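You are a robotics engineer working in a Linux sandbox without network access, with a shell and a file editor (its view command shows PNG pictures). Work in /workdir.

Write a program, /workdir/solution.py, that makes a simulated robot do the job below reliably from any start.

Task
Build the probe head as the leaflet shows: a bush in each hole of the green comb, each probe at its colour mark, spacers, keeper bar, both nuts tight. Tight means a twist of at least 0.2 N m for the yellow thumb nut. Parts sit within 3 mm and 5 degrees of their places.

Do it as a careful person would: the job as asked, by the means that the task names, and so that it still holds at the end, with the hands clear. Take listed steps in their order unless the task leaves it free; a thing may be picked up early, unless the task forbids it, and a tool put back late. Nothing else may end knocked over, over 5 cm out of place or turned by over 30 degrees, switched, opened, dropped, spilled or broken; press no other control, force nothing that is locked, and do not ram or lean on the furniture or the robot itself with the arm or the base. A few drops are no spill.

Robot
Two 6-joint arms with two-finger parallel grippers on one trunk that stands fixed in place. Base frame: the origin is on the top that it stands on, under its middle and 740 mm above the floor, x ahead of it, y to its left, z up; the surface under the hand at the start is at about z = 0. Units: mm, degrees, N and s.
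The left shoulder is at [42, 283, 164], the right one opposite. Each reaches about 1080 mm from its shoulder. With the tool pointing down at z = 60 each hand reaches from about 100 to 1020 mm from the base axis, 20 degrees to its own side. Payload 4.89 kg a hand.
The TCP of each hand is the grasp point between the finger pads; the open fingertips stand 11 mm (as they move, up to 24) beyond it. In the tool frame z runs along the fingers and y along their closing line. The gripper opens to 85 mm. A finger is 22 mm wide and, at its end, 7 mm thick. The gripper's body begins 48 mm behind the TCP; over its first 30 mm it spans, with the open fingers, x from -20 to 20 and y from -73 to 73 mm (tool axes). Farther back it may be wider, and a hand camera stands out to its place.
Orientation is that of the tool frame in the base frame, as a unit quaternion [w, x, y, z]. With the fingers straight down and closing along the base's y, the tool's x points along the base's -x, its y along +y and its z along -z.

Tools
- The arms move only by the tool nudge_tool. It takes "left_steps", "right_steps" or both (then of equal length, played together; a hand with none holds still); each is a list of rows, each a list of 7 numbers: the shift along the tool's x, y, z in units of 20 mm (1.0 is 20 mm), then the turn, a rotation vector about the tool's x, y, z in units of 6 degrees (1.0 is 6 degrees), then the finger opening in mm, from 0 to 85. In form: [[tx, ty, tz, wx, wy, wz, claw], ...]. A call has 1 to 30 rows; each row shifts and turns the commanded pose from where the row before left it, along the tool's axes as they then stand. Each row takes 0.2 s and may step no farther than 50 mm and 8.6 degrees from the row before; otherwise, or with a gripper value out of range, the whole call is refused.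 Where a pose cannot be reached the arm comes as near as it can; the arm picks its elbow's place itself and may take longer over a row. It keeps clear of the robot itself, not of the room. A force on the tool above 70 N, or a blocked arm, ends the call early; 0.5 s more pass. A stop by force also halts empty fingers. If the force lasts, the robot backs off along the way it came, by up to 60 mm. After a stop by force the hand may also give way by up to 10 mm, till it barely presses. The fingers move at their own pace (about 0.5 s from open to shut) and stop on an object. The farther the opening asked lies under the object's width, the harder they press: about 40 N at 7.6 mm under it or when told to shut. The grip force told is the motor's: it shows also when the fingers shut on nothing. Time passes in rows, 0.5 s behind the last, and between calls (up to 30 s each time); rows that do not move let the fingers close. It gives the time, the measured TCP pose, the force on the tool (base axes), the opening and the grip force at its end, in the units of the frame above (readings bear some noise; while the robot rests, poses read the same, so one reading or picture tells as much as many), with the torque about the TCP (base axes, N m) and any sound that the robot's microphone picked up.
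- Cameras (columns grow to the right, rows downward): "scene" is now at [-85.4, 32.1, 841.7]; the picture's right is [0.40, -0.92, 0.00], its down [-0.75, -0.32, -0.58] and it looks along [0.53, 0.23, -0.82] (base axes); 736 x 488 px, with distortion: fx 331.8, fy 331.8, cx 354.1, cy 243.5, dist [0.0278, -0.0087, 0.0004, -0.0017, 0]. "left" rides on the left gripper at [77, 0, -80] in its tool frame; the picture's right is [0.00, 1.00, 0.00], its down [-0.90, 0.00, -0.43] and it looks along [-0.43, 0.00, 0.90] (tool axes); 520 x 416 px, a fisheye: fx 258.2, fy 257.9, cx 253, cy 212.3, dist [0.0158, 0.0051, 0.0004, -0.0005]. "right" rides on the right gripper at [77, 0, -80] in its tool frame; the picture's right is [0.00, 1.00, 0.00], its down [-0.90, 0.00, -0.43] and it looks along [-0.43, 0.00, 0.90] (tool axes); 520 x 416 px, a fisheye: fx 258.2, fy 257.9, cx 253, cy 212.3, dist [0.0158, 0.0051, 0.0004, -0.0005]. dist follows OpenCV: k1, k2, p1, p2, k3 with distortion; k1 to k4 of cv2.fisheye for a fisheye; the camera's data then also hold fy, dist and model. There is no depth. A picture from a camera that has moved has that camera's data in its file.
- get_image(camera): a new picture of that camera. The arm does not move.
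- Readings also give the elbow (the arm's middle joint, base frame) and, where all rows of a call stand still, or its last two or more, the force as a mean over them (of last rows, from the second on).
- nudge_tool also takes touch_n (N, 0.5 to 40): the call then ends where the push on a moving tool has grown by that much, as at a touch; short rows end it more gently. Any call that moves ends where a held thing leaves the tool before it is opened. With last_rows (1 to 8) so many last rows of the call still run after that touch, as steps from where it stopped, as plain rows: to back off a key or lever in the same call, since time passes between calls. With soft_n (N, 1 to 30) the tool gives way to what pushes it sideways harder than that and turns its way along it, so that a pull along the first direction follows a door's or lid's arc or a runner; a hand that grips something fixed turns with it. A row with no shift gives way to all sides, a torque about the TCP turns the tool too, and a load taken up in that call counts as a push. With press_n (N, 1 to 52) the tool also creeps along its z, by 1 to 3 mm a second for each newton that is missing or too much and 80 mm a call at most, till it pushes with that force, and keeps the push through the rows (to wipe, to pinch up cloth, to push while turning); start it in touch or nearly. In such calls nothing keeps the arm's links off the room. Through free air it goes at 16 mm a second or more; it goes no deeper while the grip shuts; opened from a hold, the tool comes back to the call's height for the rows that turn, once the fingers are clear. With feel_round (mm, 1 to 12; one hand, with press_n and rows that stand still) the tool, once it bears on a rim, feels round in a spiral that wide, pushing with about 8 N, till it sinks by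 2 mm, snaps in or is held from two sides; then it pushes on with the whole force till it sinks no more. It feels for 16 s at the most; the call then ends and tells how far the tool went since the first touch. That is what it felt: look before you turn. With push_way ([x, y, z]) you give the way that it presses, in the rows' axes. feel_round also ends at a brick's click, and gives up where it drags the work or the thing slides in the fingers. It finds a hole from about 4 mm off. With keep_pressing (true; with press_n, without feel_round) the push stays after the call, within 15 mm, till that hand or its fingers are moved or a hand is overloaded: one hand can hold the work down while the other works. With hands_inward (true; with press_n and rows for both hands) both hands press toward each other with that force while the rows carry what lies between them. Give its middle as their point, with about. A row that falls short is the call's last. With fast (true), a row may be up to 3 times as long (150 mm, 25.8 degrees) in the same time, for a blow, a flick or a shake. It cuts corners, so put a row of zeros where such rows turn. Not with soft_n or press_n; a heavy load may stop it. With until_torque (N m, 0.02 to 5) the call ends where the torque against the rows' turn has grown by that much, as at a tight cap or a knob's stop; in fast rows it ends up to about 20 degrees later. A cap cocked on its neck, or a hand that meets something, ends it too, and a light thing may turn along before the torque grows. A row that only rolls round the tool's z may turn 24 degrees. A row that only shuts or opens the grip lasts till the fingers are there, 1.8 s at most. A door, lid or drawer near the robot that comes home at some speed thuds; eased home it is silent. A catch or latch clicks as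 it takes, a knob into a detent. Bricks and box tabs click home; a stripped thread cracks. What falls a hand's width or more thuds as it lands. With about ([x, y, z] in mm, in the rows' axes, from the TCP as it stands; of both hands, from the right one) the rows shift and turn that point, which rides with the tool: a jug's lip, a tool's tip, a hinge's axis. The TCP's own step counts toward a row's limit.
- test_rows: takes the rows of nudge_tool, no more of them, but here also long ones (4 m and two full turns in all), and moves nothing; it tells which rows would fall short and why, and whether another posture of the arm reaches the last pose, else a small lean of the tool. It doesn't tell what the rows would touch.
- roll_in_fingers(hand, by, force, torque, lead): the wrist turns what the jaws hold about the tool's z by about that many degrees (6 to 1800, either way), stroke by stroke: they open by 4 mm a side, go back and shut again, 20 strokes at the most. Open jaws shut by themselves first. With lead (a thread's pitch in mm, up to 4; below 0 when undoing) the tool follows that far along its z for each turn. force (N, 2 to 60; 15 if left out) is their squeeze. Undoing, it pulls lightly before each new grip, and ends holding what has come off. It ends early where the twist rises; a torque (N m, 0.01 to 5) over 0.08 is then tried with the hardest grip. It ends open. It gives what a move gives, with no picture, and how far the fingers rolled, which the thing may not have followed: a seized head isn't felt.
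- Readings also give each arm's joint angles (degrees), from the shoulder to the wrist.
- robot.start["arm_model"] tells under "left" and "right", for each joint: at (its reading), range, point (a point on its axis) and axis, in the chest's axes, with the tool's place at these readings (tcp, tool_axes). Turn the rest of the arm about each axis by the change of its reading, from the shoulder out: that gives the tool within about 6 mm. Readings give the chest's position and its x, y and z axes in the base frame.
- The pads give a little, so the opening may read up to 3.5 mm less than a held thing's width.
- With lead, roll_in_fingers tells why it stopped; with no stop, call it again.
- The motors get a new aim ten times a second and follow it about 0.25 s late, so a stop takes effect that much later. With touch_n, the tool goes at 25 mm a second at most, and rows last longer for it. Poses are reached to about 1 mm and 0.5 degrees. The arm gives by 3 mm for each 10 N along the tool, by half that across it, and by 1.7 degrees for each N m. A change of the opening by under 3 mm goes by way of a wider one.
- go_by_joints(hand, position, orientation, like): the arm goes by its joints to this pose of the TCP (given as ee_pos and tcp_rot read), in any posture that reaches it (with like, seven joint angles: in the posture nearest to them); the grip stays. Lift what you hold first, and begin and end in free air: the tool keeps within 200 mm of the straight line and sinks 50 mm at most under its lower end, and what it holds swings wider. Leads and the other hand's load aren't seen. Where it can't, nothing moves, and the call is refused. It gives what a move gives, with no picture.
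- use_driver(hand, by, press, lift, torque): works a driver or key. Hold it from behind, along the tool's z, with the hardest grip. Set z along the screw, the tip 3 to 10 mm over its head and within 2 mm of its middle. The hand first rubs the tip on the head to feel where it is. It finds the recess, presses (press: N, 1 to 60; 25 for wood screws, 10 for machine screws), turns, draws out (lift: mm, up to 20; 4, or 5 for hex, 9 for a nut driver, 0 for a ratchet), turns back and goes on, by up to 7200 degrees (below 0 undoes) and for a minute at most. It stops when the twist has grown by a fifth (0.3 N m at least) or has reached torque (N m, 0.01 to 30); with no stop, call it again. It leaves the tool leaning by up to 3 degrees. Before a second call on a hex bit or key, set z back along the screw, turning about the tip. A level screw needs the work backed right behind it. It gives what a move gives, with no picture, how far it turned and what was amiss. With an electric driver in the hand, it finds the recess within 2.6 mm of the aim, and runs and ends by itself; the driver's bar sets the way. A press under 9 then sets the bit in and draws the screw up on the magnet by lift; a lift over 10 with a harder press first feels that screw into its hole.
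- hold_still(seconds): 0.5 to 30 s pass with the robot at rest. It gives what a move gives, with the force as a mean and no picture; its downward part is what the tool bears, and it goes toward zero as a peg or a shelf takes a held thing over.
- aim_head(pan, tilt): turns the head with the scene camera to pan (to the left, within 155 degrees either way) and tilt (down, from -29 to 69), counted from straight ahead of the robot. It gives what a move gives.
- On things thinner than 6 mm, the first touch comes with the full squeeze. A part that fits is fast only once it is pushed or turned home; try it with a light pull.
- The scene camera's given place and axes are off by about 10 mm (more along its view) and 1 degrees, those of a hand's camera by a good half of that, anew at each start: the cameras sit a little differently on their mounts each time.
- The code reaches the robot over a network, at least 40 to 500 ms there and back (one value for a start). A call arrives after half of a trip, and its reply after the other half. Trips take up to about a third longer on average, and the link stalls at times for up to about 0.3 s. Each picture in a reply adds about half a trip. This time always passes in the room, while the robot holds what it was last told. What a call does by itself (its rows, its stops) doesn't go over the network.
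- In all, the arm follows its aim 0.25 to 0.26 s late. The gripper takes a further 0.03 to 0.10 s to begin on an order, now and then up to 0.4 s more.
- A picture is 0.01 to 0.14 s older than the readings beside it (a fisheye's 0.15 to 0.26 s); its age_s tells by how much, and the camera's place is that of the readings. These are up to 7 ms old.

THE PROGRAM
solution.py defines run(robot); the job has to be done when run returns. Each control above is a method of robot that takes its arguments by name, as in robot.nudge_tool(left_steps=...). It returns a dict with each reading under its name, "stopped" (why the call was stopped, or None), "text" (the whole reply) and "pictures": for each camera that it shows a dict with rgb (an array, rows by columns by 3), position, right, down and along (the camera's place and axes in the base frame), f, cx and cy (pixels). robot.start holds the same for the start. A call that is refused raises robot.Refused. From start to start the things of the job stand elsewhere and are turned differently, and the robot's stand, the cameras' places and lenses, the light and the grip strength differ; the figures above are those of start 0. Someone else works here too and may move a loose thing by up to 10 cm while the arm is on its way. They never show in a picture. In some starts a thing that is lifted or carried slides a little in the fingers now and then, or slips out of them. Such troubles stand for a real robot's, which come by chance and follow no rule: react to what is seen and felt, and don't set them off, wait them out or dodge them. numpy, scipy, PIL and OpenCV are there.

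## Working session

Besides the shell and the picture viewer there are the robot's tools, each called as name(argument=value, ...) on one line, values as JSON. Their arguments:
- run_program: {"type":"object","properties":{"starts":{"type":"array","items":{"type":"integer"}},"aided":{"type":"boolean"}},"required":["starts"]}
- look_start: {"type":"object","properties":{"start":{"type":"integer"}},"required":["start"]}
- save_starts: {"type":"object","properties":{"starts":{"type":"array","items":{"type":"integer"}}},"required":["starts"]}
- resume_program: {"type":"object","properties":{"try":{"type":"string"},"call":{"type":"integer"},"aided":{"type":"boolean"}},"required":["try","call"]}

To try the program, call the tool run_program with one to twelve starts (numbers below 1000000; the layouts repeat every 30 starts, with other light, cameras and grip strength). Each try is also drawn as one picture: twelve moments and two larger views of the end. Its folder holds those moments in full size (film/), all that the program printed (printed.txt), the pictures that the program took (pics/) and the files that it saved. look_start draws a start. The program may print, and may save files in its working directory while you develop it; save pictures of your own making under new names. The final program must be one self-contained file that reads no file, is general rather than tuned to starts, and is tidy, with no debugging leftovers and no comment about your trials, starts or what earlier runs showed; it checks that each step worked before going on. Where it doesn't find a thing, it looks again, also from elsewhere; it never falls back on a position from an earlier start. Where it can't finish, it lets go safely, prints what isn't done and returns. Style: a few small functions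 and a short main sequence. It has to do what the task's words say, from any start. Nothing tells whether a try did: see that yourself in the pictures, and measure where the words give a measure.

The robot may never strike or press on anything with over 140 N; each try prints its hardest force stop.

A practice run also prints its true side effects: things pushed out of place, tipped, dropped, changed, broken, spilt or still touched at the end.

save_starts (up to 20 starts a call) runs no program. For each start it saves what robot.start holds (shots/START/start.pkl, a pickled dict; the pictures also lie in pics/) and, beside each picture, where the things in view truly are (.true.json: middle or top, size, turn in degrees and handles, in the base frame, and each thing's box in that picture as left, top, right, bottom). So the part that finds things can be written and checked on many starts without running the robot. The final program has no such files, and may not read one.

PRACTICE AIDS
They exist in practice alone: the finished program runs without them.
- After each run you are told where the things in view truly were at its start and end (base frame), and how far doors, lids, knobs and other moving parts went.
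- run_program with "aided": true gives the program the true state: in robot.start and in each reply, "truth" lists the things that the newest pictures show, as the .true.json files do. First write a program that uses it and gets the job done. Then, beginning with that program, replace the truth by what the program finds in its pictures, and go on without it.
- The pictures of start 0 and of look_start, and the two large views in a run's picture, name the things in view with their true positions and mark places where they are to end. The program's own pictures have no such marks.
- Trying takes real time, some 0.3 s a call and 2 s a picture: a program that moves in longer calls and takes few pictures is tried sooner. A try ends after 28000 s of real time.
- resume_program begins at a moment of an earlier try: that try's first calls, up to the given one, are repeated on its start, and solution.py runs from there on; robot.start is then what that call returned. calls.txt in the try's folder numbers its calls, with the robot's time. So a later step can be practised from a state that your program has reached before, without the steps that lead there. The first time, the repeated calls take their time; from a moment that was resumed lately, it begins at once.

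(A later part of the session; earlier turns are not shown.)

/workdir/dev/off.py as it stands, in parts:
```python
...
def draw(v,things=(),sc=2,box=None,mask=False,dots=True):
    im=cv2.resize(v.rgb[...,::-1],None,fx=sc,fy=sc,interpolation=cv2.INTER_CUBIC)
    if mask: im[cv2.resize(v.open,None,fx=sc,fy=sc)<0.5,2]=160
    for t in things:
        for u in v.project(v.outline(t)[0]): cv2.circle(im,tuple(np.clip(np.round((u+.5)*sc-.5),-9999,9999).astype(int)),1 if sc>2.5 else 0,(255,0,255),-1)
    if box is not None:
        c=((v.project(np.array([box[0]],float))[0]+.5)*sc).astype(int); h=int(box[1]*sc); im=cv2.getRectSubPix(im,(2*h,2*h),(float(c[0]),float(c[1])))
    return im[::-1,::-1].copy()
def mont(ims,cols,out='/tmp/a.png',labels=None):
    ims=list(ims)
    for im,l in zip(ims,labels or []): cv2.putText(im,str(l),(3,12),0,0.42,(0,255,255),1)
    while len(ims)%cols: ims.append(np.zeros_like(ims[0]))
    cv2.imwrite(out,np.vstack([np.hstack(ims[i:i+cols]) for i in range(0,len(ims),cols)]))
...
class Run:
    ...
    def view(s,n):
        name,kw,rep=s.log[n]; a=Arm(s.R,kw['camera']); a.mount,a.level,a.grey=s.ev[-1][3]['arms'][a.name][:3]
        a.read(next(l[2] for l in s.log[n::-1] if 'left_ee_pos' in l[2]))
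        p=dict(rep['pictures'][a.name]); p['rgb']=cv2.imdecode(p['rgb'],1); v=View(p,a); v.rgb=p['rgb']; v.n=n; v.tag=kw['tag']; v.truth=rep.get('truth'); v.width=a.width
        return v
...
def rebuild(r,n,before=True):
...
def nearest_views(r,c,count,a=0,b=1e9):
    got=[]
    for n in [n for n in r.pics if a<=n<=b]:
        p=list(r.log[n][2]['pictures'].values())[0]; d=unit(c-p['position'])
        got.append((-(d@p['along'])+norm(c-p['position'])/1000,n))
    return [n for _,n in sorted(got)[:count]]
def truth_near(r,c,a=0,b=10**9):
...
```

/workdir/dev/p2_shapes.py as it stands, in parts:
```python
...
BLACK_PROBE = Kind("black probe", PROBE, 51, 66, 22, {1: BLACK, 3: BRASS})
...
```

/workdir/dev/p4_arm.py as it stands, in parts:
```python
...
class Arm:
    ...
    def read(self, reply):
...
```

```bash
cd /workdir/dev; cat p6_job.py
```

```text
# ---------------------------------------------------------------- the job

THREAD_LEAD, NUT_TORQUE, OVER_COMB = 1.25, 0.35, 113


def is_home(part):
    """Whether a part on the comb is all the way down."""
    return (part.skin(20)[:, 2] - part.shape.skin(20)[:, 2]).max() < part.kind.seat + 3


class Job:
    """The steps of the work; one arm works at a time while the other is parked."""

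    def __init__(self, robot):
        self.robot, self.bench = robot, Bench()
        self.left, self.right = Arm(robot, "left"), Arm(robot, "right")
        self.arm, self.origin, self.spot, self.sweeps = self.right, None, None, []
        self.built, self.tight, self.tried, self.has_surveyed = [], [], [], []

    def go(self, tool):
        targets = self.bench.route(self.arm, [tool], self.arm.opening or self.arm.width, self.arm.held)
        if not targets:
            raise Mishap(f"the {self.arm.name} hand finds no clear way")
        self.arm.move(*targets)

    def view_from(self, tools):
        """A picture from the first of the poses that can be reached, in a list; none if there is no such pose."""
        arm = self.arm
        if not arm.held and arm.opening < 85:
            arm.move(raised(arm.pose, np.clip(TRAVEL_HEIGHT - arm.pose[2, 3], 0, 60)))
            arm.opening = 85
        targets = self.bench.route_to_any(arm, tools, arm.opening or arm.width, arm.held)
        if not targets:
            return []
        arm.move(*targets)
        view = arm.look()
        return [view.mask(arm.held.at(view.tool @ arm.held.pose)) if arm.held else view]

    def view_over(self, point, turn=0):
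        """A picture from close over a point of the comb, in a list."""
        return self.view_from(tool_pose((*point[:2], 190), self.arm.heading(point) + turn + more, pitch)
                              for pitch in (0, -20) for more in (0, 30, -30))

    def parking_route(self, arm):
        places = ((560, 152), (430, 110), (400, 65)) if arm is self.left else ((360, 3), (350, 12), (400, 20))
        points = [arm.base + radius * along(angle) for radius, angle in places]
        return self.bench.route_to_any(arm, [tool_pose((*point, 310), arm.heading(point)) for point in points], arm.width)

    def park(self, arm):
        if not arm.parked:
            targets = self.parking_route(arm)
            if not targets:
                raise Mishap(f"the {arm.name} arm cannot get out of the way")
            arm.move(*targets)
            arm.parked = True

    def use(self, arm):
        """Parks the other arm, and measures this one's camera against the comb if that is still to do."""
        self.park(self.left if arm is self.right else self.right)
        self.arm, views = arm, []
        for spread in (0, 20, -20) if arm.grey is None else ():
            x, y = self.bench.comb.pose[:2, 3]
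            for turn, pitch in ((-70, 0), (-25, 15), (0, -35), (30, -10), (70, 0)):
                yaw = arm.heading(np.array([x, y])) + turn + spread
                views += self.view_from(tool_pose((x, y, 165), yaw + more, pitch * share)
                                        for share in (1, 0.5, -1) for more in (0, 25, -25))
            comb = calibrate(arm, self.bench.comb, views)
            if comb:
                arm.grey = np.median(np.vstack([view.image[view.open == 1] for view in views]), axis=0)
                self.bench.comb, self.comb_views = comb, views
                return
            self.find_comb(views[-5:])
        if arm.grey is None:
            raise GiveUp(f"the {arm.name} camera cannot make out the comb")

    def find_comb(self, views):
        """Brings the comb's pose up to date from the views; tells whether they show it."""
        old = self.bench.comb
        comb = follow(old, views, LEVEL, square(5)) if old and views else None
        if views and not (comb and comb.score > 0.3):
            comb = find_flat(Thing(old.shape if old else COMB, np.eye(4)), views, WITHIN_REACH)
            if comb and old and comb.pose[:, 0] @ old.pose[:, 0] < 0:
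                comb = fit(comb.at(comb.pose @ flat(0, 0, 180)), views, LEVEL)
        self.bench.comb = comb or old
        return bool(comb)

    def overview(self):
        """First, rough sight of the comb and the probe rack, and the choice of the arm that starts."""
        bench = self.bench
        for x, y, yaw in ((330, 20, 100), (320, -140, 20), (300, 80, 60), (260, -20, 130), (250, -220, 40), (340, -60, -30)):
            views = self.view_from(tool_pose((x, y, z), yaw, 10) for z in (280, 240))
            if views and not bench.comb:
                self.find_comb(views)
            if views and not bench.racks and (rack := find_flat(Thing(PROBE_RACK, np.eye(4)), views, WITHIN_REACH)):
                bench.racks[PROBE_RACK] = rack
            if bench.comb and bench.racks:
                break
        else:
            raise GiveUp(f"the {'probe rack' if bench.comb else 'comb'} is nowhere to be seen")
        self.park(self.right)
        over_comb = tool_pose((*bench.comb.pose[:2, 3], 165), self.left.heading(bench.comb.pose[:3, 3]))
        self.use(self.left if bench.route(self.left, [over_comb]) or not self.parking_route(self.left) else self.right)

    def read_leaflet(self):
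        """The parts and their places along the comb in the leaflet's order, each probe at the mark of its colour."""
        comb = self.bench.comb
        for pose in (comb.pose, comb.pose @ flat(0, 0, 180)):
            red = [colour(apply(pose, border(x, MARK_Y, COMB_TOP, 4, 2.5)[:, :3]), self.comb_views)[0] > 0.25 for x in HOLES]
            if sum(red) == 3:
                self.bench.comb = fit(comb.at(pose), self.comb_views, LEVEL)
                wrong = [(BLACK_PROBE if is_red else RED_PROBE, x) for is_red, x in zip(red, HOLES)]
                return [(kind, x) for kind in PLACES for x in PLACES[kind] if (kind, x) not in wrong]
        raise GiveUp("the colour marks cannot be read")

    def survey(self, area, kinds, floors=FLOORS[:2], turn=0):
        """Looks an area over for parts of these kinds that rest at these heights."""
        bench, views = self.bench, []
        corner, size = np.array(area[0]), np.subtract(area[1], area[0])
        columns, rows = ((np.arange(count) + 0.5) / count for count in np.ceil(size / (200, 175)))
        for index, row in enumerate(rows[::self.arm.side]):
            for column in columns[::1 if index % 2 else -1]:
                views += self.view_from(camera_over(self.arm, corner + size * (column, row), 285, turn))
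        if not views:
            return
        self.find_comb(views)
        for shape in RACKED:
            if shape not in bench.racks or inside(bench.racks[shape].middle, area):
                rack = find_flat(Thing(shape, np.eye(4)), views, area)
                bench.racks.update({shape: rack} if rack else {})
        seated = [kind.seated(rack.pose @ flat(x, y, 0, shape.solids[0, 3] - kind.shank))
                  for shape, rack in bench.racks.items() for kind in RACKED[shape] for x, y in SOCKETS]
        bars = [find_flat(Thing(BAR.shape, flat(0, 0, 0, z), BAR), views, area) for z in (18, 0) if BAR in kinds]
        bars = sorted(filter(None, bars), key=lambda bar: -bar.score)[:1]
        bench.parts = bars + [part for part in bench.parts if not (part.kind in kinds and inside(part.middle, area))]
        fixtures = [thing for thing in bench.things if thing.kind in (None, BAR)]
        found = find_parts(Survey(views, *area), seated, kinds, fixtures, floors)
        bench.parts += [part for part in found if inside(part.middle, area) and stands_apart(part, bench.parts)]

    def make_room(self):
        """Carries the comb a little way if it stands too near an arm's base to be worked on."""
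        bench, arm = self.bench, self.arm
        for _ in range(5):
            if bench.suits(bench.comb.pose, self.left, self.right, 8):
                return
            self.survey(bench.comb.pose[:2, 3] + ((-170, -260), (230, 260)), (BUSH, SPACER, NUT, BAR))
            start = bench.comb.pose
            tools = sorted((tool_pose((*start[:2, 3], 64), bearing(start[:, 0]) + turn, pitch) for turn in (0, 180)
                            for pitch in (0, -15, -30)), key=arm.effort)
            ways = ((tool, goal @ inv(start) @ tool) for goal in bench.comb_places(self.left, self.right) for tool in tools)
            way = first(ways, lambda way: bench.is_clear(arm, way[0], 66) and bench.route(arm, way, 66), 60)
            if way:
                self.carry_comb(*way)

    def carry_comb(self, tool, goal):
        arm, comb = self.arm, self.bench.comb
        arm.opening = 66
        self.go(raised(tool, 50))
        if not self.find_comb([arm.look()]) or norm((self.bench.comb.pose - comb.pose)[:3, 3]) > 5:
            return
        if arm.feel(tool, 5, 6):
            arm.grip(0)
            if 40 < arm.width < 47:
                arm.move(raised(tool, 16), pace=4)
                if arm.play(arm.rows(arm.path([arm.pose, raised(goal, arm.pose[2, 3] - tool[2, 3])], 10))):
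                    arm.feel(raised(goal, 2), 3, 15)
                while arm.load > 8 and arm.pose[2, 3] > tool[2, 3] - 6:
                    arm.move(raised(arm.pose, -3), pace=1)
                self.bench.comb = comb.at(flat(*arm.pose[:2, 3], bearing((arm.pose @ inv(tool) @ comb.pose)[:, 0])))
            arm.grip(66)
        arm.move(raised(arm.pose, 100))
        self.find_comb([arm.look()])

    def look_closely(self, part, views):
        """The part as the views show it now; a mishap if it is not there."""
        seen = fit_loose(part, views, square(7))
        if seen.score < part.kind.least_score + 0.05 or not has_its_colours(seen, views):
            raise Mishap(f"the {part.kind.name} is not where it was seen")
        return seen

    def pick(self, grasp):
        arm, name = self.arm, grasp.part.kind.name
        self.bench.tried_tools.append(grasp.tool)
        arm.opening = grasp.opening
        self.go(raised(grasp.tool, 40))
        views = [arm.look()]
        grasp.follow(self.look_closely(grasp.part, views))
        if norm((grasp.tool - arm.pose)[:2, 3]) > 1.5:
            arm.move(raised(grasp.tool, 30))
        if not arm.feel(grasp.tool, 5) and arm.pose[2, 3] > grasp.tool[2, 3] + 1.5:
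            raise Mishap(f"the fingers met something beside the {name}")
        grasp.follow(self.look_closely(grasp.part, views + [arm.look()]))
        if norm((grasp.tool - arm.pose)[:3, 3]) > 0.6:
            arm.feel(grasp.tool, 2)
        held, self.origin = grasp.held(arm.pose), grasp.part.pose
        arm.grip(0)
        if not 0.85 * grasp.width - 1 < arm.width < grasp.width + 2.5:
            arm.grip(grasp.opening)
            raise Mishap(f"the fingers did not close on the {name}")
        arm.held = held
        arm.move(raised(arm.pose, held.kind.shank + 10), pace=12)

    def look_at_held(self):
        """Brings the held part's pose up to date, as it may have slid or turned between the pads; gives the view."""
        arm, view = self.arm, self.arm.look()
        held, axes = arm.held.at(view.tool @ arm.held.pose), flat(0, 0, attitude(view.tool)[0])
        across_sight = unit(np.cross(held.middle - view.pose[:3, 3], axes[:3, 1]))
        give, turns = ((0.5, 0.5, 1, 0.1, 1, 0.3), (0, -3, 3)) if held.kind is BAR else ((0, 0.5, 0.3, 0, 0, 0), range(-12, 13, 6))
        held = follow(held, [view], give, np.outer(np.arange(-6, 6.1, 0.5), across_sight), np.outer(turns, (0, 1, 0)), axes)
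        arm.held = held.at(inv(view.tool) @ held.pose, held.score)
        return view.mask(held)

    def put_down(self, goals):
        """Sets the held part down at the first of the goals that it can be brought to."""
        bench, arm, part = self.bench, self.arm, self.arm.held
        tools = (tool for goal in goals for tool in itertools.islice(bench.placings(arm, part, goal, arm.width + 8, False), 4))
        tool = first(tools, lambda tool: bench.route(arm, [tool], arm.width, part), 20)
        if tool is None:
            raise Mishap(f"there is no way to put the {part.kind.name} down")
        goal = tool @ part.pose
        self.go(raised(tool, 15 + part.kind.shank))
        self.look_at_held()
        if arm.feel(raised(goal @ inv(arm.held.pose), 4), 5):
            arm.feel(raised(arm.pose, -8), 1, 2)
        arm.grip(arm.width + ROOM)
        arm.move(raised(arm.pose, 30), pace=10)
        bench.parts.append(part.at(goal, 0.9))

    def put_away(self):
        """Frees the hand; a probe, which cannot stand, goes back to where it came from if it can."""
        part = self.arm.held.at(self.arm.pose @ self.arm.held.pose)
        places = [pose for rest in part.kind.rests for pose in self.bench.open_places(self.arm, part, rest)]
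        self.put_down([self.origin] + places if part.kind.shape is PROBE else places + [self.origin])

    def best_bet(self, kind, arms):
        """The most promising part of a kind and the arm to take it, after the measure of that promise; or None."""
        def promise(part, arm):
            tries = sum(1 + (other is arm) for other, place in self.tried if norm(part.middle - place) < 8)
            is_in_the_way = self.bench.comb.gap(part.middle[None])[0] < 15 and part.middle[2] > COMB_TOP
            return part.score - kind.least_score + 0.3 * is_in_the_way - 0.05 * tries - 0.06 * arms.index(arm)

        bets = [(promise(part, arm), part, arm) for part in self.bench.parts if part.kind is kind
                for arm in arms if arm.reach(part.middle) < 950]
        return max(bets, key=lambda bet: bet[0], default=None)

    def start_with(self, arm):
        """Gets an arm ready; the first time, it looks over its own side of the bench."""
        self.use(arm)
        if arm not in self.has_surveyed:
            self.survey(self.bench.area(SIDES[arm.name]), (BUSH, BAR) if arm is self.left else (SPACER, NUT))
            self.has_surveyed.append(arm)

    def find(self, kind):
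        """Settles on a part and an arm; looks round the spot of a mishap first, and all over while no part is promising."""
        arms = (self.left, self.right) if kind in (BUSH, BAR) else (self.right, self.left)
        if self.spot is not None:
            area, self.spot = self.bench.area_round(self.spot), None
            self.survey(area, (kind,), FLOORS)
        if arms[0] not in self.has_surveyed:
            self.start_with(arms[0])
        while not ((bet := self.best_bet(kind, arms)) and bet[0] > -0.06) and self.sweeps:
            turn, index = self.sweeps.pop(0)
            self.start_with(arms[index])
            self.survey(self.bench.area(WIDER_SIDES[self.arm.name]), (kind,), FLOORS, turn)
        if not bet:
            raise GiveUp(f"no {kind.name} is in sight")
        _, part, arm = bet
        self.tried.append((arm, part.middle))
        self.start_with(arm)
        return part

    def fetch(self, part, seat):
        """Takes a part up in a grip that will do for its seat; where there is none, puts it down better instead."""
        bench, arm = self.bench, self.arm
        bench.parts = [other for other in bench.parts if other is not part]
        if not part.is_upright and (views := self.view_from(camera_over(arm, part.middle, 200))):
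            part = self.look_closely(part, views)
        grasp, goal = bench.plan(arm, part, seat) or (None, None)
        if not grasp:
            bench.parts.append(part)
            raise Mishap(f"the {arm.name} hand cannot get at the {part.kind.name}")
        self.pick(grasp)
        if goal is not seat:
            self.put_down([goal])

    def aim(self, seat, height):
        """Steers the held part's foot by sight to this height, over its seat (given in the comb's frame)."""
        arm = self.arm
        for _ in range(5):
            if not self.find_comb([self.look_at_held()]) and not self.find_comb(self.view_over(self.bench.comb.middle)):
                raise Mishap("the comb is not where it was seen")
            tool = raised(self.bench.comb.pose @ seat, height - seat[2, 3]) @ inv(arm.held.pose)
            error = apply(tool, arm.held.skin(20)) - apply(arm.pose, arm.held.skin(20))
            miss, drop = norm(error[:, :2], axis=1).max(), abs(error[:, 2].mean())
            if miss > 4:
                self.go(raised(tool, OVER_COMB - height))
            elif (miss > 0.3 or drop > 3) and not arm.feel(tool, 4) and arm.foot > height + 3:
                arm.move(raised(arm.pose, 15))
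                raise Mishap(f"something is in the way of the {arm.held.kind.name}")
            if miss < 1 and drop < 3:
                return

    def insert(self, x):
        """Brings the held part into or onto its seat and lets go of it."""
        bench, arm, kind = self.bench, self.arm, self.arm.held.kind
        ways = bench.placings(arm, arm.held, bench.comb.pose @ flat(x, 0, 0, kind.seat), arm.width + ROOM, True)
        tool = first(ways, lambda tool: bench.route(arm, [tool], arm.width, arm.held), 8)
        if tool is None:
            raise Mishap(f"the {kind.name} cannot be brought to its seat as it is held")
        seat = flat(x, 0, bearing((inv(bench.comb.pose) @ tool @ arm.held.pose)[:, 0]), kind.seat)
        self.go(raised(tool, OVER_COMB - kind.seat))
        self.aim(seat, kind.mouth + 5)
        if not self.sink(kind):
            arm.move(raised(arm.pose, kind.mouth + 10 - arm.foot), pace=8)
            raise Mishap(f"the {kind.name} did not go in")
        if kind is NUT:
            self.screw_down(x, arm.foot - kind.seat)
        arm.grip(arm.width + ROOM if arm.held else arm.opening)

    def sink(self, kind):
        """Lowers the held part from over its seat, feeling round if it catches; tells whether it can be let go."""
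        arm, deep_enough = self.arm, kind.mouth - 14
        if arm.lower(kind.mouth - 6, 1.5, 3):
            arm.lower(kind.seat + 0.3, 4, 5)
        if arm.foot > deep_enough:
            is_caught = arm.feel_round()
            if kind is NUT:
                return is_caught and kind.seat - 2 < arm.foot < kind.mouth + 1.5
            arm.lower(kind.seat + 0.3, 4, 5)
        return arm.foot < deep_enough

    def screw_down(self, x, height):
        """Turns the nut between the fingers, which stands this high over its seat, until it is tight."""
        arm = self.arm
        arm.held, arm.opening, lowest = None, NUT.width + ROOM, arm.pose[2, 3] - height - 2
        for _ in range(4):
            turn = np.clip(360 * (arm.pose[2, 3] - lowest) / THREAD_LEAD, 90, 1800)
            reply = arm.read(self.robot.roll_in_fingers(hand=arm.name, by=turn, lead=THREAD_LEAD, torque=NUT_TORQUE))
            if "rose to the torque" in (reply["stopped"] or ""):
                return self.tight.append(x)

    def screw_again(self, x, height):
        """Goes back to a nut on its stud that is not home and tight; one that has jammed is first turned back."""
        arm, nut = self.arm, self.bench.comb.pose @ flat(x, 0, 0, NUT.seat + height)
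        tool = tool_pose(nut[:3, 3], arm.heading(nut[:3, 3])) @ frame((0, 0, -NUT.grip - pinch(0, 6)[2]))
        arm.opening = NUT.width + ROOM
        self.go(raised(tool, 20))
        if not arm.feel(tool, 4):
            raise Mishap("the fingers met something beside the nut")
        if x in self.tight:
            self.tight.remove(x)
            arm.read(self.robot.roll_in_fingers(hand=arm.name, by=-540, lead=-THREAD_LEAD, force=40))
        self.screw_down(x, height + arm.pose[2, 3] - tool[2, 3])

    def inspect(self, kind, x):
        """Draws the hand back and gives the part of this kind that shows at the place x; None if there is none."""
        arm, views, rises = self.arm, [], np.outer(np.arange(-2, kind.mouth - kind.seat + 2, 0.5), (0, 0, 1))
        arm.move(raised(arm.pose, 35), pace=12)
        for turn in (None, 70, -70):
            seat = self.bench.comb.pose @ flat(x, 0, 0, kind.seat)
            if turn:
                views += self.view_over(seat[:3, 3], turn)
            elif norm((arm.pose - seat)[:2, 3]) < 80:
                views.append(arm.look())
            if views and self.find_comb(views):
                seat, tilts = self.bench.comb.pose @ flat(x, 0, 0, kind.seat), (0, -4, 4) if kind is BAR else (0,)
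                part = follow(kind.seated(seat), views, (0.5, 0.5, 1, 0.3, 0.3, 0), rises, np.outer(tilts, (0, 1, 0)), seat)
                is_there = part.score > kind.least_score and has_its_colours(part, views)
                if is_there and (is_home(part) or turn == -70):
                    return part

    def add(self, kind, x):
        """Fits one part of this kind at the place x along the comb, looking afresh after each mishap."""
        bench, misses, is_empty = self.bench, 0, True
        self.spot, self.sweeps = None, list(itertools.product((0, 50, -50), (0, 1)))
        for _ in range(20):
            try:
                if self.arm.held and misses > 1:
                    self.put_away()
                there = None if self.arm.held or is_empty else self.inspect(kind, x)
                if there and is_home(there) and (kind is not NUT or x in self.tight):
                    self.built.append((kind, x))
                    bench.comb.shape = bench.comb.shape.plus(kind.head, x, kind.seat)
                    return
                seat = bench.comb.pose @ flat(x, 0, 0, kind.seat)
                if there and kind is NUT:
                    self.screw_again(x, there.pose[2, 3] - kind.seat)
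                elif not self.arm.held:
                    misses = 0
                    self.fetch(there or self.find(kind), seat)
                is_empty = not (there or self.arm.held)
                if self.arm.held:
                    self.spot = seat[:2, 3]
                    self.insert(x)
            except Mishap as mishap:
                print(f"Trying again: {mishap}.")
                self.spot, misses, is_empty = self.arm.pose[:2, 3], misses + 1, False
        raise GiveUp(f"the {kind.name} could not be fitted")

    def leave(self):
        """Sets down what is still held and draws both hands clear."""
        arm = self.arm
        with contextlib.suppress(Mishap, self.robot.Refused):
            if arm.held:
                self.put_away()
        with contextlib.suppress(Mishap, self.robot.Refused):
            if arm.held:
                arm.lower(0, 4, 3)
                arm.grip(arm.width + ROOM)
        for arm in (self.arm, self.left, self.right):
            with contextlib.suppress(Mishap, self.robot.Refused):
                self.park(arm)


def run(robot):
    job = Job(robot)
    try:
        job.overview()
        steps = job.read_leaflet()
        job.make_room()
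        for kind, x in steps:
            job.add(kind, x)
        print("The probe head is built.")
    except (GiveUp, Mishap, robot.Refused) as trouble:
        print(f"Not done: {trouble}.")
    job.leave()
```

```bash
cd /workdir/dev; cat tail.py; echo ------; cat off.py; echo ------; cat /tmp/t1.py; echo -----; cat /tmp/t2.py; cat build.sh pr.sh only.py
```

```text
# ================================================================ development wrapper
import pickle as _pickle, time as _time, traceback as _tb
np.set_printoptions(precision=1, suppress=True, linewidth=200)
_LOG = []; TAG = []; SPY = [None]; STEPS = []; _EV = []
class _Spy:
    def __init__(s, robot):
        s._r = robot; s.start = robot.start; s.Refused = robot.Refused; s.n = 0; s.t = 0
        _LOG.append(('start', {}, s.strip(robot.start)))
    def strip(s, rep):
        out = dict(rep)
        if out.get('pictures'):
            out['pictures'] = {k: {**v, 'rgb': cv2.imencode('.png', v['rgb'])[1]} for k, v in out['pictures'].items()}
        return out
    def __getattr__(s, name):
        def call(**kw):
            rep = getattr(s._r, name)(**kw); s.n += 1; s.t = rep.get('time', s.t)
            _LOG.append((name, dict(kw, tag='/'.join(TAG)), s.strip(rep)))
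            known = ('time', 'left_', 'right_', 'chest', 'head pan', 'left joints', 'right joints', 'hardest press', 'stops so')
            more = ' | '.join(l for l in rep['text'].split('\n') if not l.startswith(known))
            a = kw.get('hand') or ('left' if 'left_steps' in kw else 'right')
            if name == 'test_rows' and 'fall short' in more and TAG[-1:] != ['survey']: print('   #%d test %s: %s' % (s.n, TAG[-1:], more[:150]))
            if name not in ('get_image', 'test_rows') and (more or norm(rep[a + '_force']) > 5):
                more = more.replace("the force on the tool changed by as much as was asked; the commanded pose now lies on the row's line, as far along as the tool got", 'TOUCH')
                print('   #%d %.0fs' % (s.n, s.t), TAG[-1:], name[:5], 'z %.1f' % rep[a + '_ee_pos'][2], np.array(rep[a + '_force']), more[:400])
            return rep
        return call
def dbg(*a): print('#%d %.0fs' % (SPY[0].n, SPY[0].t), *a)
def _p(t):
    if t is None: return 'None'
    return '%s%s t%.0f s%.2f' % (t.kind.name + ' ' if t.kind else '', t.pose[:3, 3], np.degrees(np.arccos(np.clip(t.pose[2, 2], -1, 1))), t.score)
def _t(T): return '%s yaw %.0f p %.1f' % (T[:3, 3], wrap(attitude(T)[0]), attitude(T)[1])
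def _h(h): return 'held %s r %s s%.2f' % (h.pose[:3, 3], Rotation.from_matrix(inv(frame(turn=(0, 180, 0)))[:3, :3] @ h.pose[:3, :3]).as_rotvec(degrees=True), h.score)
def _state(job):
    b = job.bench; d = lambda t: t and (t.kind.name if t.kind else None, t.pose.copy(), t.score)
    return dict(comb=d(b.comb), parts=[d(p) for p in b.parts], racks={'probe' if k is PROBE_RACK else 'bush': d(v) for k, v in b.racks.items()},
                built=[(k.name, x) for k, x in job.built], tight=list(job.tight), surveyed=[a.name for a in job.has_surveyed], steps=[(k.name, x) for k, x in STEPS], arm=job.arm.name,
                arms={a.name: (a.mount, a.level, a.grey, d(a.held), a.opening, a.parked) for a in (job.left, job.right)})
def _trace(name, before=None, after=None):
    f = getattr(Job, name)
    def g(self, *a, **k):
        TAG.append(name); t = _time.process_time(); _EV.append((SPY[0].n, name, 'in', _state(self)))
        try:
            if before: dbg(name, before(self, *a, **k))
            r = f(self, *a, **k)
            if after: dbg(name, after(self, r, *a, **k), '(%.0f cpu)' % (_time.process_time() - t) if _time.process_time() - t > 5 else '')
            return r
        finally: TAG.pop(); _EV.append((SPY[0].n, name, 'out', _state(self)))
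    setattr(Job, name, g)
_trace('overview', None, lambda s, r: (s.arm.name, _p(s.bench.comb), round(bearing(s.bench.comb.pose[:, 0])), _p(s.bench.racks.get(PROBE_RACK))))
_trace('use'); _trace('park')
_trace('survey', None, lambda s, r, *a: ' '.join('%s%s%d(%d,%d)' % (p.kind.name[:2], '' if p.is_upright else 'T%d_' % np.degrees(np.arccos(p.pose[2, 2])), 100 * p.score, *p.middle[:2]) for p in s.bench.parts if p.kind in a[1] or not a[2:] and p.kind in (RED_PROBE, BLACK_PROBE) and SPACER in a[1]))
_trace('carry_comb', lambda s, a, b: (_t(a), _t(b)), lambda s, r, *a: (_p(s.bench.comb), round(bearing(s.bench.comb.pose[:, 0]))))
_trace('add', lambda s, k, x: '=========== %s %d' % (k.name, x))
_trace('look_closely', None, lambda s, r, p, v: 'd %s s%.2f' % ((r.pose - p.pose)[:3, 3], r.score))
_trace('pick', lambda s, g: (s.arm.name, _p(g.part), _t(g.tool)), lambda s, r, g: (_h(s.arm.held), s.arm.width))
_trace('look_at_held', None, lambda s, r: _h(s.arm.held))
_trace('aim', None, lambda s, r, *a: (_t(s.arm.pose), _p(s.bench.comb)))
_trace('put_down', lambda s, g: g[:3, 3]); _trace('insert'); _trace('screw_down', None, lambda s, r, *a: (_t(s.arm.pose), s.tight)); _trace('screw_again', lambda s, *a: a); _trace('fetch')
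_trace('inspect', None, lambda s, r, *a: r and round(r, 1))
_rl = Job.read_leaflet
def _steps(s):
    steps = _rl(s); STEPS[:] = ONLY(s, steps) if 'ONLY' in globals() else steps
    return list(STEPS)
Job.read_leaflet = _steps
def _restore(robot):
    """Dev only: the job as it stood in an earlier try."""
    import base64, zlib
    model, st = _pickle.loads(zlib.decompress(base64.b64decode(STATE))); robot.start = dict(robot.start, arm_model=model); _LOG[0][2]['arm_model'] = model
    K = {k.name: k for k in PLACES}; job = Job(robot); b = job.bench; sh = COMB
    for k, x in st['built']: sh = sh.plus(K[k].head, x, K[k].seat); job.built.append((K[k], x))
    R = {'probe': PROBE_RACK, 'bush': BUSH_RACK}
    b.comb = Thing(sh, st['comb'][1]); b.racks = {R[k]: Thing(R[k], v[1]) for k, v in st['racks'].items()}
    b.parts = [Thing(K[k].shape, p, K[k], sc) for k, p, sc in st['parts']]
    for a in (job.left, job.right):
        a.mount, a.level, a.grey, h, a.opening, a.parked = st['arms'][a.name]; a.read(robot.start); a.held = h and Thing(K[h[0]].shape, h[1], K[h[0]])
    job.arm = getattr(job, st['arm']); job.has_surveyed = [getattr(job, n) for n in st.get('surveyed', ('left', 'right'))]
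    job.tight = st.get('tight', []); STEPS[:] = [(K[k], x) for k, x in st.get('steps', ()) if (k, x) not in st['built']]
    return job
_run = run
def run(robot):
    SPY[0] = _Spy(robot); t = _time.process_time()
    try: RESUME(_restore(SPY[0])) if 'STATE' in globals() else _run(SPY[0])
    except Exception: print(_tb.format_exc())
    finally:
        _pickle.dump(_LOG, open('log.pkl', 'wb')); _pickle.dump(_EV, open('events.pkl', 'wb'))
        dbg('cpu %.0f' % (_time.process_time() - t)); print('.' * 1600)
------
import pickle,time,sys,glob
for f in sorted(glob.glob('/workdir/dev/p[0-9]_*.py')): exec(compile(open(f).read(),f,'exec'))
np.set_printoptions(precision=2,suppress=True,linewidth=200)
def load(run):
    log=pickle.load(open(f'/workdir/runs/{run}/log.pkl','rb'))
    class R: start=log[0][2]
    arms={n:Arm(R,n) for n in('left','right')}; views=[]
    for i,(name,kw,rep) in enumerate(log):
        if 'left_ee_pos' in rep:
            for a in arms.values(): a.read(rep)
        if name=='get_image':
            a=arms[kw['camera']]; p=dict(rep['pictures'][a.name]); p['rgb']=cv2.imdecode(p['rgb'],1)
            v=View(p,a); v.tag=kw['tag']; v.truth=rep.get('truth'); v.rgb=p['rgb']; v.n=i; v.width=a.width; views.append(v)
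    return arms,views,log
def draw(v,things=(),sc=2,box=None,mask=False,dots=True):
    im=cv2.resize(v.rgb[...,::-1],None,fx=sc,fy=sc,interpolation=cv2.INTER_CUBIC)
    if mask: im[cv2.resize(v.open,None,fx=sc,fy=sc)<0.5,2]=160
    for t in things:
        for u in v.project(v.outline(t)[0]): cv2.circle(im,tuple(np.clip(np.round((u+.5)*sc-.5),-9999,9999).astype(int)),1 if sc>2.5 else 0,(255,0,255),-1)
    if box is not None:
        c=((v.project(np.array([box[0]],float))[0]+.5)*sc).astype(int); h=int(box[1]*sc); im=cv2.getRectSubPix(im,(2*h,2*h),(float(c[0]),float(c[1])))
    return im[::-1,::-1].copy()
def mont(ims,cols,out='/tmp/a.png',labels=None):
    ims=list(ims)
    for im,l in zip(ims,labels or []): cv2.putText(im,str(l),(3,12),0,0.42,(0,255,255),1)
    while len(ims)%cols: ims.append(np.zeros_like(ims[0]))
    cv2.imwrite(out,np.vstack([np.hstack(ims[i:i+cols]) for i in range(0,len(ims),cols)]))
def loadc(s,run='007'):
    arms,views,log=load(f'{run}_start{s}'); M=pickle.load(open('/workdir/dev/mounts.pkl','rb'))
    for n in arms:
        if (s,n) in M: arms[n].mount,arms[n].level=M[s,n]
    for v in views: v.mask()
    for a in arms.values():
        vs=[v for v in views if v.tag=='calib' and v.arm is a]
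        if vs: a.grey=np.median(np.vstack([v.image[v.open==1] for v in vs]),axis=0)
    return arms,views,log
def tcomb(truth):
    tr=[t for t in truth if 'comb' in t['name']]
    return Thing(COMB,flat(*tr[0]['centre'][:2],tr[0]['yaw'])) if tr else None

SH={"bush":BUSH,"red contact":RED_PROBE,"black contact":BLACK_PROBE,"spacer":SPACER,"nut":NUT}
def tparts(truth):
    out=[]
    for t in truth:
        k=[k for k in SH if k in t['name'] and 'comb' not in t['name'] and 'board' not in t['name']]
        if k: out.append((SH[k[0]],np.array(t['centre'],float),t['yaw'],t['tilt'],t['name']))
    return out
def at(kind,mid,yaw=0,tilt=0):
    sh=kind.shape; return Thing(sh,flat(mid[0],mid[1],yaw,mid[2])@frame(turn=(0,tilt,0))@frame((0,0,-sh.solids[:,3].max()/2)),kind)
def ortho(vs,z,x0,x1,y0,y1,sc=1.0,grid=50,origin=(0,0)):
    X,Y=np.meshgrid(np.arange(x1,x0,-1/sc),np.arange(y1,y0,-1/sc),indexing='ij'); P=np.dstack([X+origin[0],Y+origin[1],X*0+z]); tot=0;W=1e-9
    for v in vs:
        uv=v.project(P).astype(np.float32); w=(cv2.remap(v.open,uv,None,1)*unit(v.pose[:3,3]-P)[...,2].clip(0)**4)[...,None]
        tot=tot+cv2.remap(v.rgb[...,::-1].copy(),uv,None,cv2.INTER_CUBIC)*w; W=W+w
    im=(tot/W).astype(np.uint8)
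    for x in range(int(np.ceil(x0/grid))*grid,int(x1),grid):
        r=int((x1-x)*sc); im[r:r+1,::4]=(0,255,255); cv2.putText(im,str(x),(0,r),0,0.4,(0,255,255))
    for y in range(int(np.ceil(y0/grid))*grid,int(y1),grid):
        r=int((y1-y)*sc); im[::4,r:r+1]=(0,255,255); cv2.putText(im,str(y),(r,10),0,0.4,(0,255,255))
    return im
KINDS={k.name:k for k in PLACES}
class Run:
    def __init__(s,run):
        s.log=pickle.load(open(f'/workdir/runs/{run}/log.pkl','rb')); s.ev=pickle.load(open(f'/workdir/runs/{run}/events.pkl','rb'))
        class R: start=s.log[0][2]
        s.R=R; s.pics=[i for i,l in enumerate(s.log) if l[0]=='get_image']
    def state(s,n,before=False):
        if before: return [e for e in s.ev if e[0]<n][-1][3]
        return next((e for e in s.ev if e[0]>=n),s.ev[-1])[3]
    def view(s,n):
        name,kw,rep=s.log[n]; a=Arm(s.R,kw['camera']); a.mount,a.level,a.grey=s.ev[-1][3]['arms'][a.name][:3]
        a.read(next(l[2] for l in s.log[n::-1] if 'left_ee_pos' in l[2]))
        p=dict(rep['pictures'][a.name]); p['rgb']=cv2.imdecode(p['rgb'],1); v=View(p,a); v.rgb=p['rgb']; v.n=n; v.tag=kw['tag']; v.truth=rep.get('truth'); v.width=a.width
        return v
    def comb(s,n):
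        st=s.state(n); sh=COMB
        for k,x in s.state(n,True)['built']: sh=sh.plus(KINDS[k].head,x,KINDS[k].seat)
        return Thing(sh,st['comb'][1])
    def held(s,v,before=False):
        h=s.state(v.n,before)['arms'][v.arm.name][3]
        return h and Thing(KINDS[h[0]].shape,v.tool@h[1],KINDS[h[0]])
    def tagged(s,end,a=0,b=1e9): return [n for n in s.pics if s.log[n][1]['tag'].endswith(end) and a<=n<=b]
def shots(s):
    out={}
    for f in glob.glob(f'/workdir/shots/{s}/pics/*.true.json'):
        import json; d=json.load(open(f))
        for t in (d if isinstance(d,list) else d.get('things',d)): out[t['name'],tuple(t['centre'])]=t
    return list(out.values())
class Mock:
    Refused=RuntimeError
    def __init__(s,start): s.start=start; s.tests=0
    def test_rows(s,**k): s.tests+=1; return {'text':'ok'}
def rebuild(r,n,before=True):
    st=r.state(n,before) if isinstance(n,int) else n; job=Job(Mock(r.R.start)); b=job.bench; sh=COMB
    for k,x in st['built']: sh=sh.plus(KINDS[k].head,x,KINDS[k].seat); job.built.append((KINDS[k],x))
    b.comb=Thing(sh,st['comb'][1]); b.racks={(PROBE_RACK if k=='probe' else BUSH_RACK):Thing(PROBE_RACK if k=='probe' else BUSH_RACK,v[1]) for k,v in st['racks'].items()}
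    b.parts=[Thing(KINDS[k].shape,p,KINDS[k],sc) for k,p,sc in st['parts']]
    rep=next(l[2] for l in r.log[n::-1] if 'left_ee_pos' in l[2])
    for a in (job.left,job.right):
        a.mount,a.level,a.grey,h,a.opening,a.parked=st['arms'][a.name]; a.read(rep); a.held=h and Thing(KINDS[h[0]].shape,h[1],KINDS[h[0]])
    job.arm=getattr(job,st['arm']); job.has_surveyed=[job.left,job.right]; return job
def nearest_views(r,c,count,a=0,b=1e9):
    got=[]
    for n in [n for n in r.pics if a<=n<=b]:
        p=list(r.log[n][2]['pictures'].values())[0]; d=unit(c-p['position'])
        got.append((-(d@p['along'])+norm(c-p['position'])/1000,n))
    return [n for _,n in sorted(got)[:count]]
def truth_near(r,c,a=0,b=10**9):
    out=[]
    for i,l in list(enumerate(r.log))[a:b]:
        for t in l[2].get('truth') or []:
            if norm(np.array(t['centre'])-c)<15:
                k=(t['name'],tuple(t['centre']),t['yaw'],t['tilt'])
                if not out or out[-1][1]!=k: out.append((i,k))
    return out
------
exec(open('/workdir/dev/off.py').read())
def P(p): return '%s%d(%d,%d,%d t%d)'%(p.kind.name[:2],100*p.score,*p.middle,np.degrees(np.arccos(np.clip(p.pose[2,2],-1,1))))
def resurvey(r,i,kinds,floors):
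    ev=[(a[0],next(b[0] for b in r.ev[j:] if b[1]=='survey' and b[2]=='out')) for j,a in enumerate(r.ev) if a[1]=='survey' and a[2]=='in'][i]
    vs=[r.view(n) for n in r.pics if ev[0]<n<=ev[1]]; job=rebuild(r,ev[1]+1); b=job.bench
    area=b.area(WIDER_SIDES[vs[0].arm.name]); t=time.time()
    seated=[kind.seated(rack.pose@flat(x,y,0,shape.solids[0,3]-kind.shank)) for shape,rack in b.racks.items() for kind in RACKED[shape] for x,y in SOCKETS]
    found=find_parts(Survey(vs,*area),seated,kinds,[t for t in b.things if t.kind in (None,BAR)],floors)
    print(ev,vs[0].arm.name,len(vs),'%.0fs'%(time.time()-t),' '.join(P(p) for p in found if inside(p.middle,area)))
if __name__=='__main__':
  for s,kind in [a.split(',') for a in sys.argv[1:]]:
    r=Run(f'011_start{s}'); print('==',s)
    for i in (-1,-2,-3): resurvey(r,i,(KINDS[kind],),(0,8,16,38,55))
-----
exec(open('/tmp/t1.py').read().split("if __name__")[0])
def T(t): return '%s yaw %.0f p %.0f'%(t[:3,3].round(),wrap(attitude(t)[0]),attitude(t)[1])
for s,kind,c in ((10,BLACK_PROBE,(345,-45,8)),(12,RED_PROBE,(361,297,8)),(15,RED_PROBE,(480,188,8)),(5,BUSH,(480,162,19)),(1,BUSH,(426,538,10)),(19,BUSH,(472,343,13))):
    r=Run(f'011_start{s}'); c=np.array(c,float); job=rebuild(r,len(r.log)-3); b=job.bench; b.parts=[p for p in b.parts if p.kind is not kind]
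    vs=[r.view(n) for n in nearest_views(r,c,4,150)]
    area=c[:2]+((-80,-80),(80,80))
    ps=find_parts(Survey(vs,*area),[],(kind,),[t for t in b.things if t.kind in (None,BAR)],FLOORS); print(s,[P(p) for p in ps],[round(v.pose[2,3]) for v in vs])
    p=min(ps,key=lambda p:norm(p.middle-c)); seat=b.comb.pose@flat(90,0,0,kind.seat)
    for arm in (job.left,job.right):
        arm.pose=tool_pose((300,arm.side*200,250),arm.heading(np.array([300,arm.side*200])))
        t=time.time(); pl=b.plan(arm,p,seat)
        print('   ',arm.name,pl and (T(pl[0].tool),pl[0].width,pl[0].opening,'seat' if pl[1] is seat else (pl[1][:3,3].round(),pl[1][2,2].round(1))),'%.1fs'%(time.time()-t))
#!/bin/bash
cd /workdir/dev; cat p[0-9]_*.py $@ > ../solution.py; python -m pyflakes ../solution.py 2>/dev/null; python -c "exec(open('../solution.py').read())"; wc -l ../solution.py
#!/bin/bash
# pr.sh run pattern
grep -v '^ *$' $1/printed.txt | grep -v '^\.\.\.\.' | sed -e 's/  */ /g' -e 's/np.float64//g' -e 's/ hand would fall short: row[ ,0-9]*//' | cut -c1-${2:-170}
def ONLY(job, steps):
    return [s for s in steps if s[0] in (SPACER, BAR, NUT)]
```

```bash
cd /workdir; export OMP_NUM_THREADS=1; cat > /tmp/t3.py <<'E'
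exec(open('/tmp/t1.py').read().split("if __name__")[0])
r=Run('011_start10'); c=np.array((345,-45,8.)); kind=BLACK_PROBE
print(truth_near(r,c,150)[-3:])
job=rebuild(r,len(r.log)-3); b=job.bench
ns=nearest_views(r,c,6,150); vs=[r.view(n) for n in ns]; print(ns)
tr=truth_near(r,c,150)[-1][1]
ims=[]
for v in vs:
    ims.append(draw(v,[],4,(c,50)))
mont(ims,3,labels=ns)
E
python /tmp/t3.py
```

```text
[(371, ('black contact probe', (345.0, -45.0, 8.0), 92.0, 85))]
[301, 298, 869, 1661, 1133, 1397]
```

View /tmp/a.png

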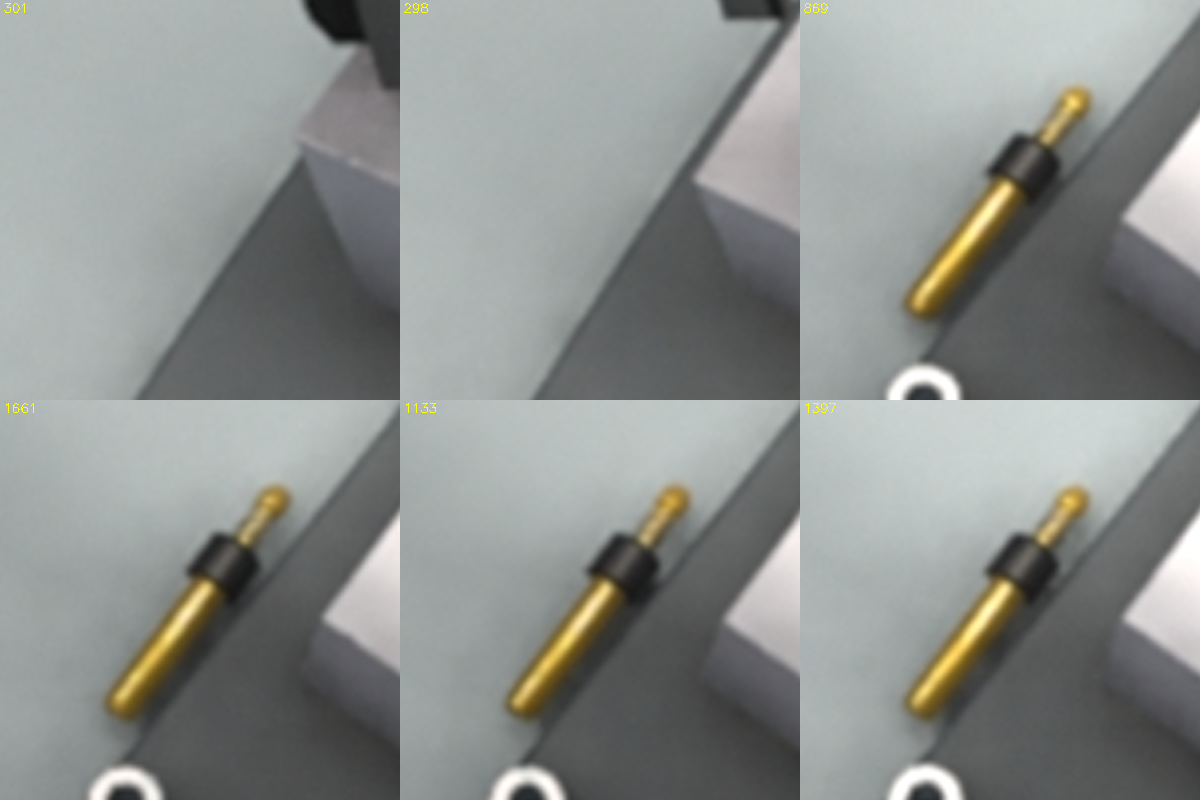

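```bash
cd /workdir; export OMP_NUM_THREADS=1; sed -i 's/vs=\[r.view(n) for n in nearest_views(r,c,4,150)\]/vs=[r.view(n) for n in nearest_views(r,c,4,truth_near(r,c)[-1][0])]/' /tmp/t2.py; time python /tmp/t2.py
```

```text
10 ['bl42(357,-44,8 t70)', 'bl24(333,-52,16 t84)'] [273, 274, 276, 275]
    left None 2.1s
    right None 2.2s
12 ['re49(372,295,8 t79)'] [294, 294, 295, 295]
    left None 0.6s
    right None 0.8s
15 ['re42(480,176,8 t83)', 're26(481,181,24 t86)'] [286, 286, 282, 286]
    left None 0.5s
    right None 0.6s
5 ['bu46(479,162,3 t180)'] [277, 291, 292, 278]
    left ('[465. 158.  41.] yaw 18 p 30', np.float64(16.0), np.float64(29.0), (array([430., 160.,  38.]), np.float64(-1.0))) 0.6s
    right ('[465. 158.  41.] yaw 18 p 30', np.float64(16.0), np.float64(29.0), (array([151., 160.,   8.]), np.float64(0.1))) 0.4s
1 ['bu80(435,547,12 t84)', 'bu43(396,597,12 t69)', 'bu35(413,492,20 t84)', 'bu35(413,468,20 t84)', 'bu32(414,545,12 t89)'] [185, 185, 183, 182]
    left ('[433. 545.  31.] yaw 42 p 10', np.float64(24.0), np.float64(37.0), (array([331., 700.,   8.]), np.float64(0.1))) 0.3s
    right ('[432. 544.  33.] yaw 42 p 30', np.float64(24.0), np.float64(32.0), (array([191., 200.,   8.]), np.float64(0.1))) 0.4s
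19 ['bu70(483,332,12 t84)', 'bu50(455,359,20 t83)', 'bu43(518,402,20 t72)', 'bu41(508,415,12 t80)', 'bu41(532,331,20 t73)', 'bu37(464,398,20 t85)', 'bu30(510,388,12 t73)', 'bu30(439,349,20 t86)'] [201, 195, 201, 203]
    left ('[481. 334.  31.] yaw -46 p 10', np.float64(24.0), np.float64(37.0), (array([391., 280.,   8.]), np.float64(0.1))) 0.5s
    right ('[481. 334.  31.] yaw 134 p -10', np.float64(24.0), np.float64(37.0), (array([371., 120.,   8.]), np.float64(0.1))) 0.4s
real	0m41.981s
user	0m40.516s
sys	0m1.016s
```

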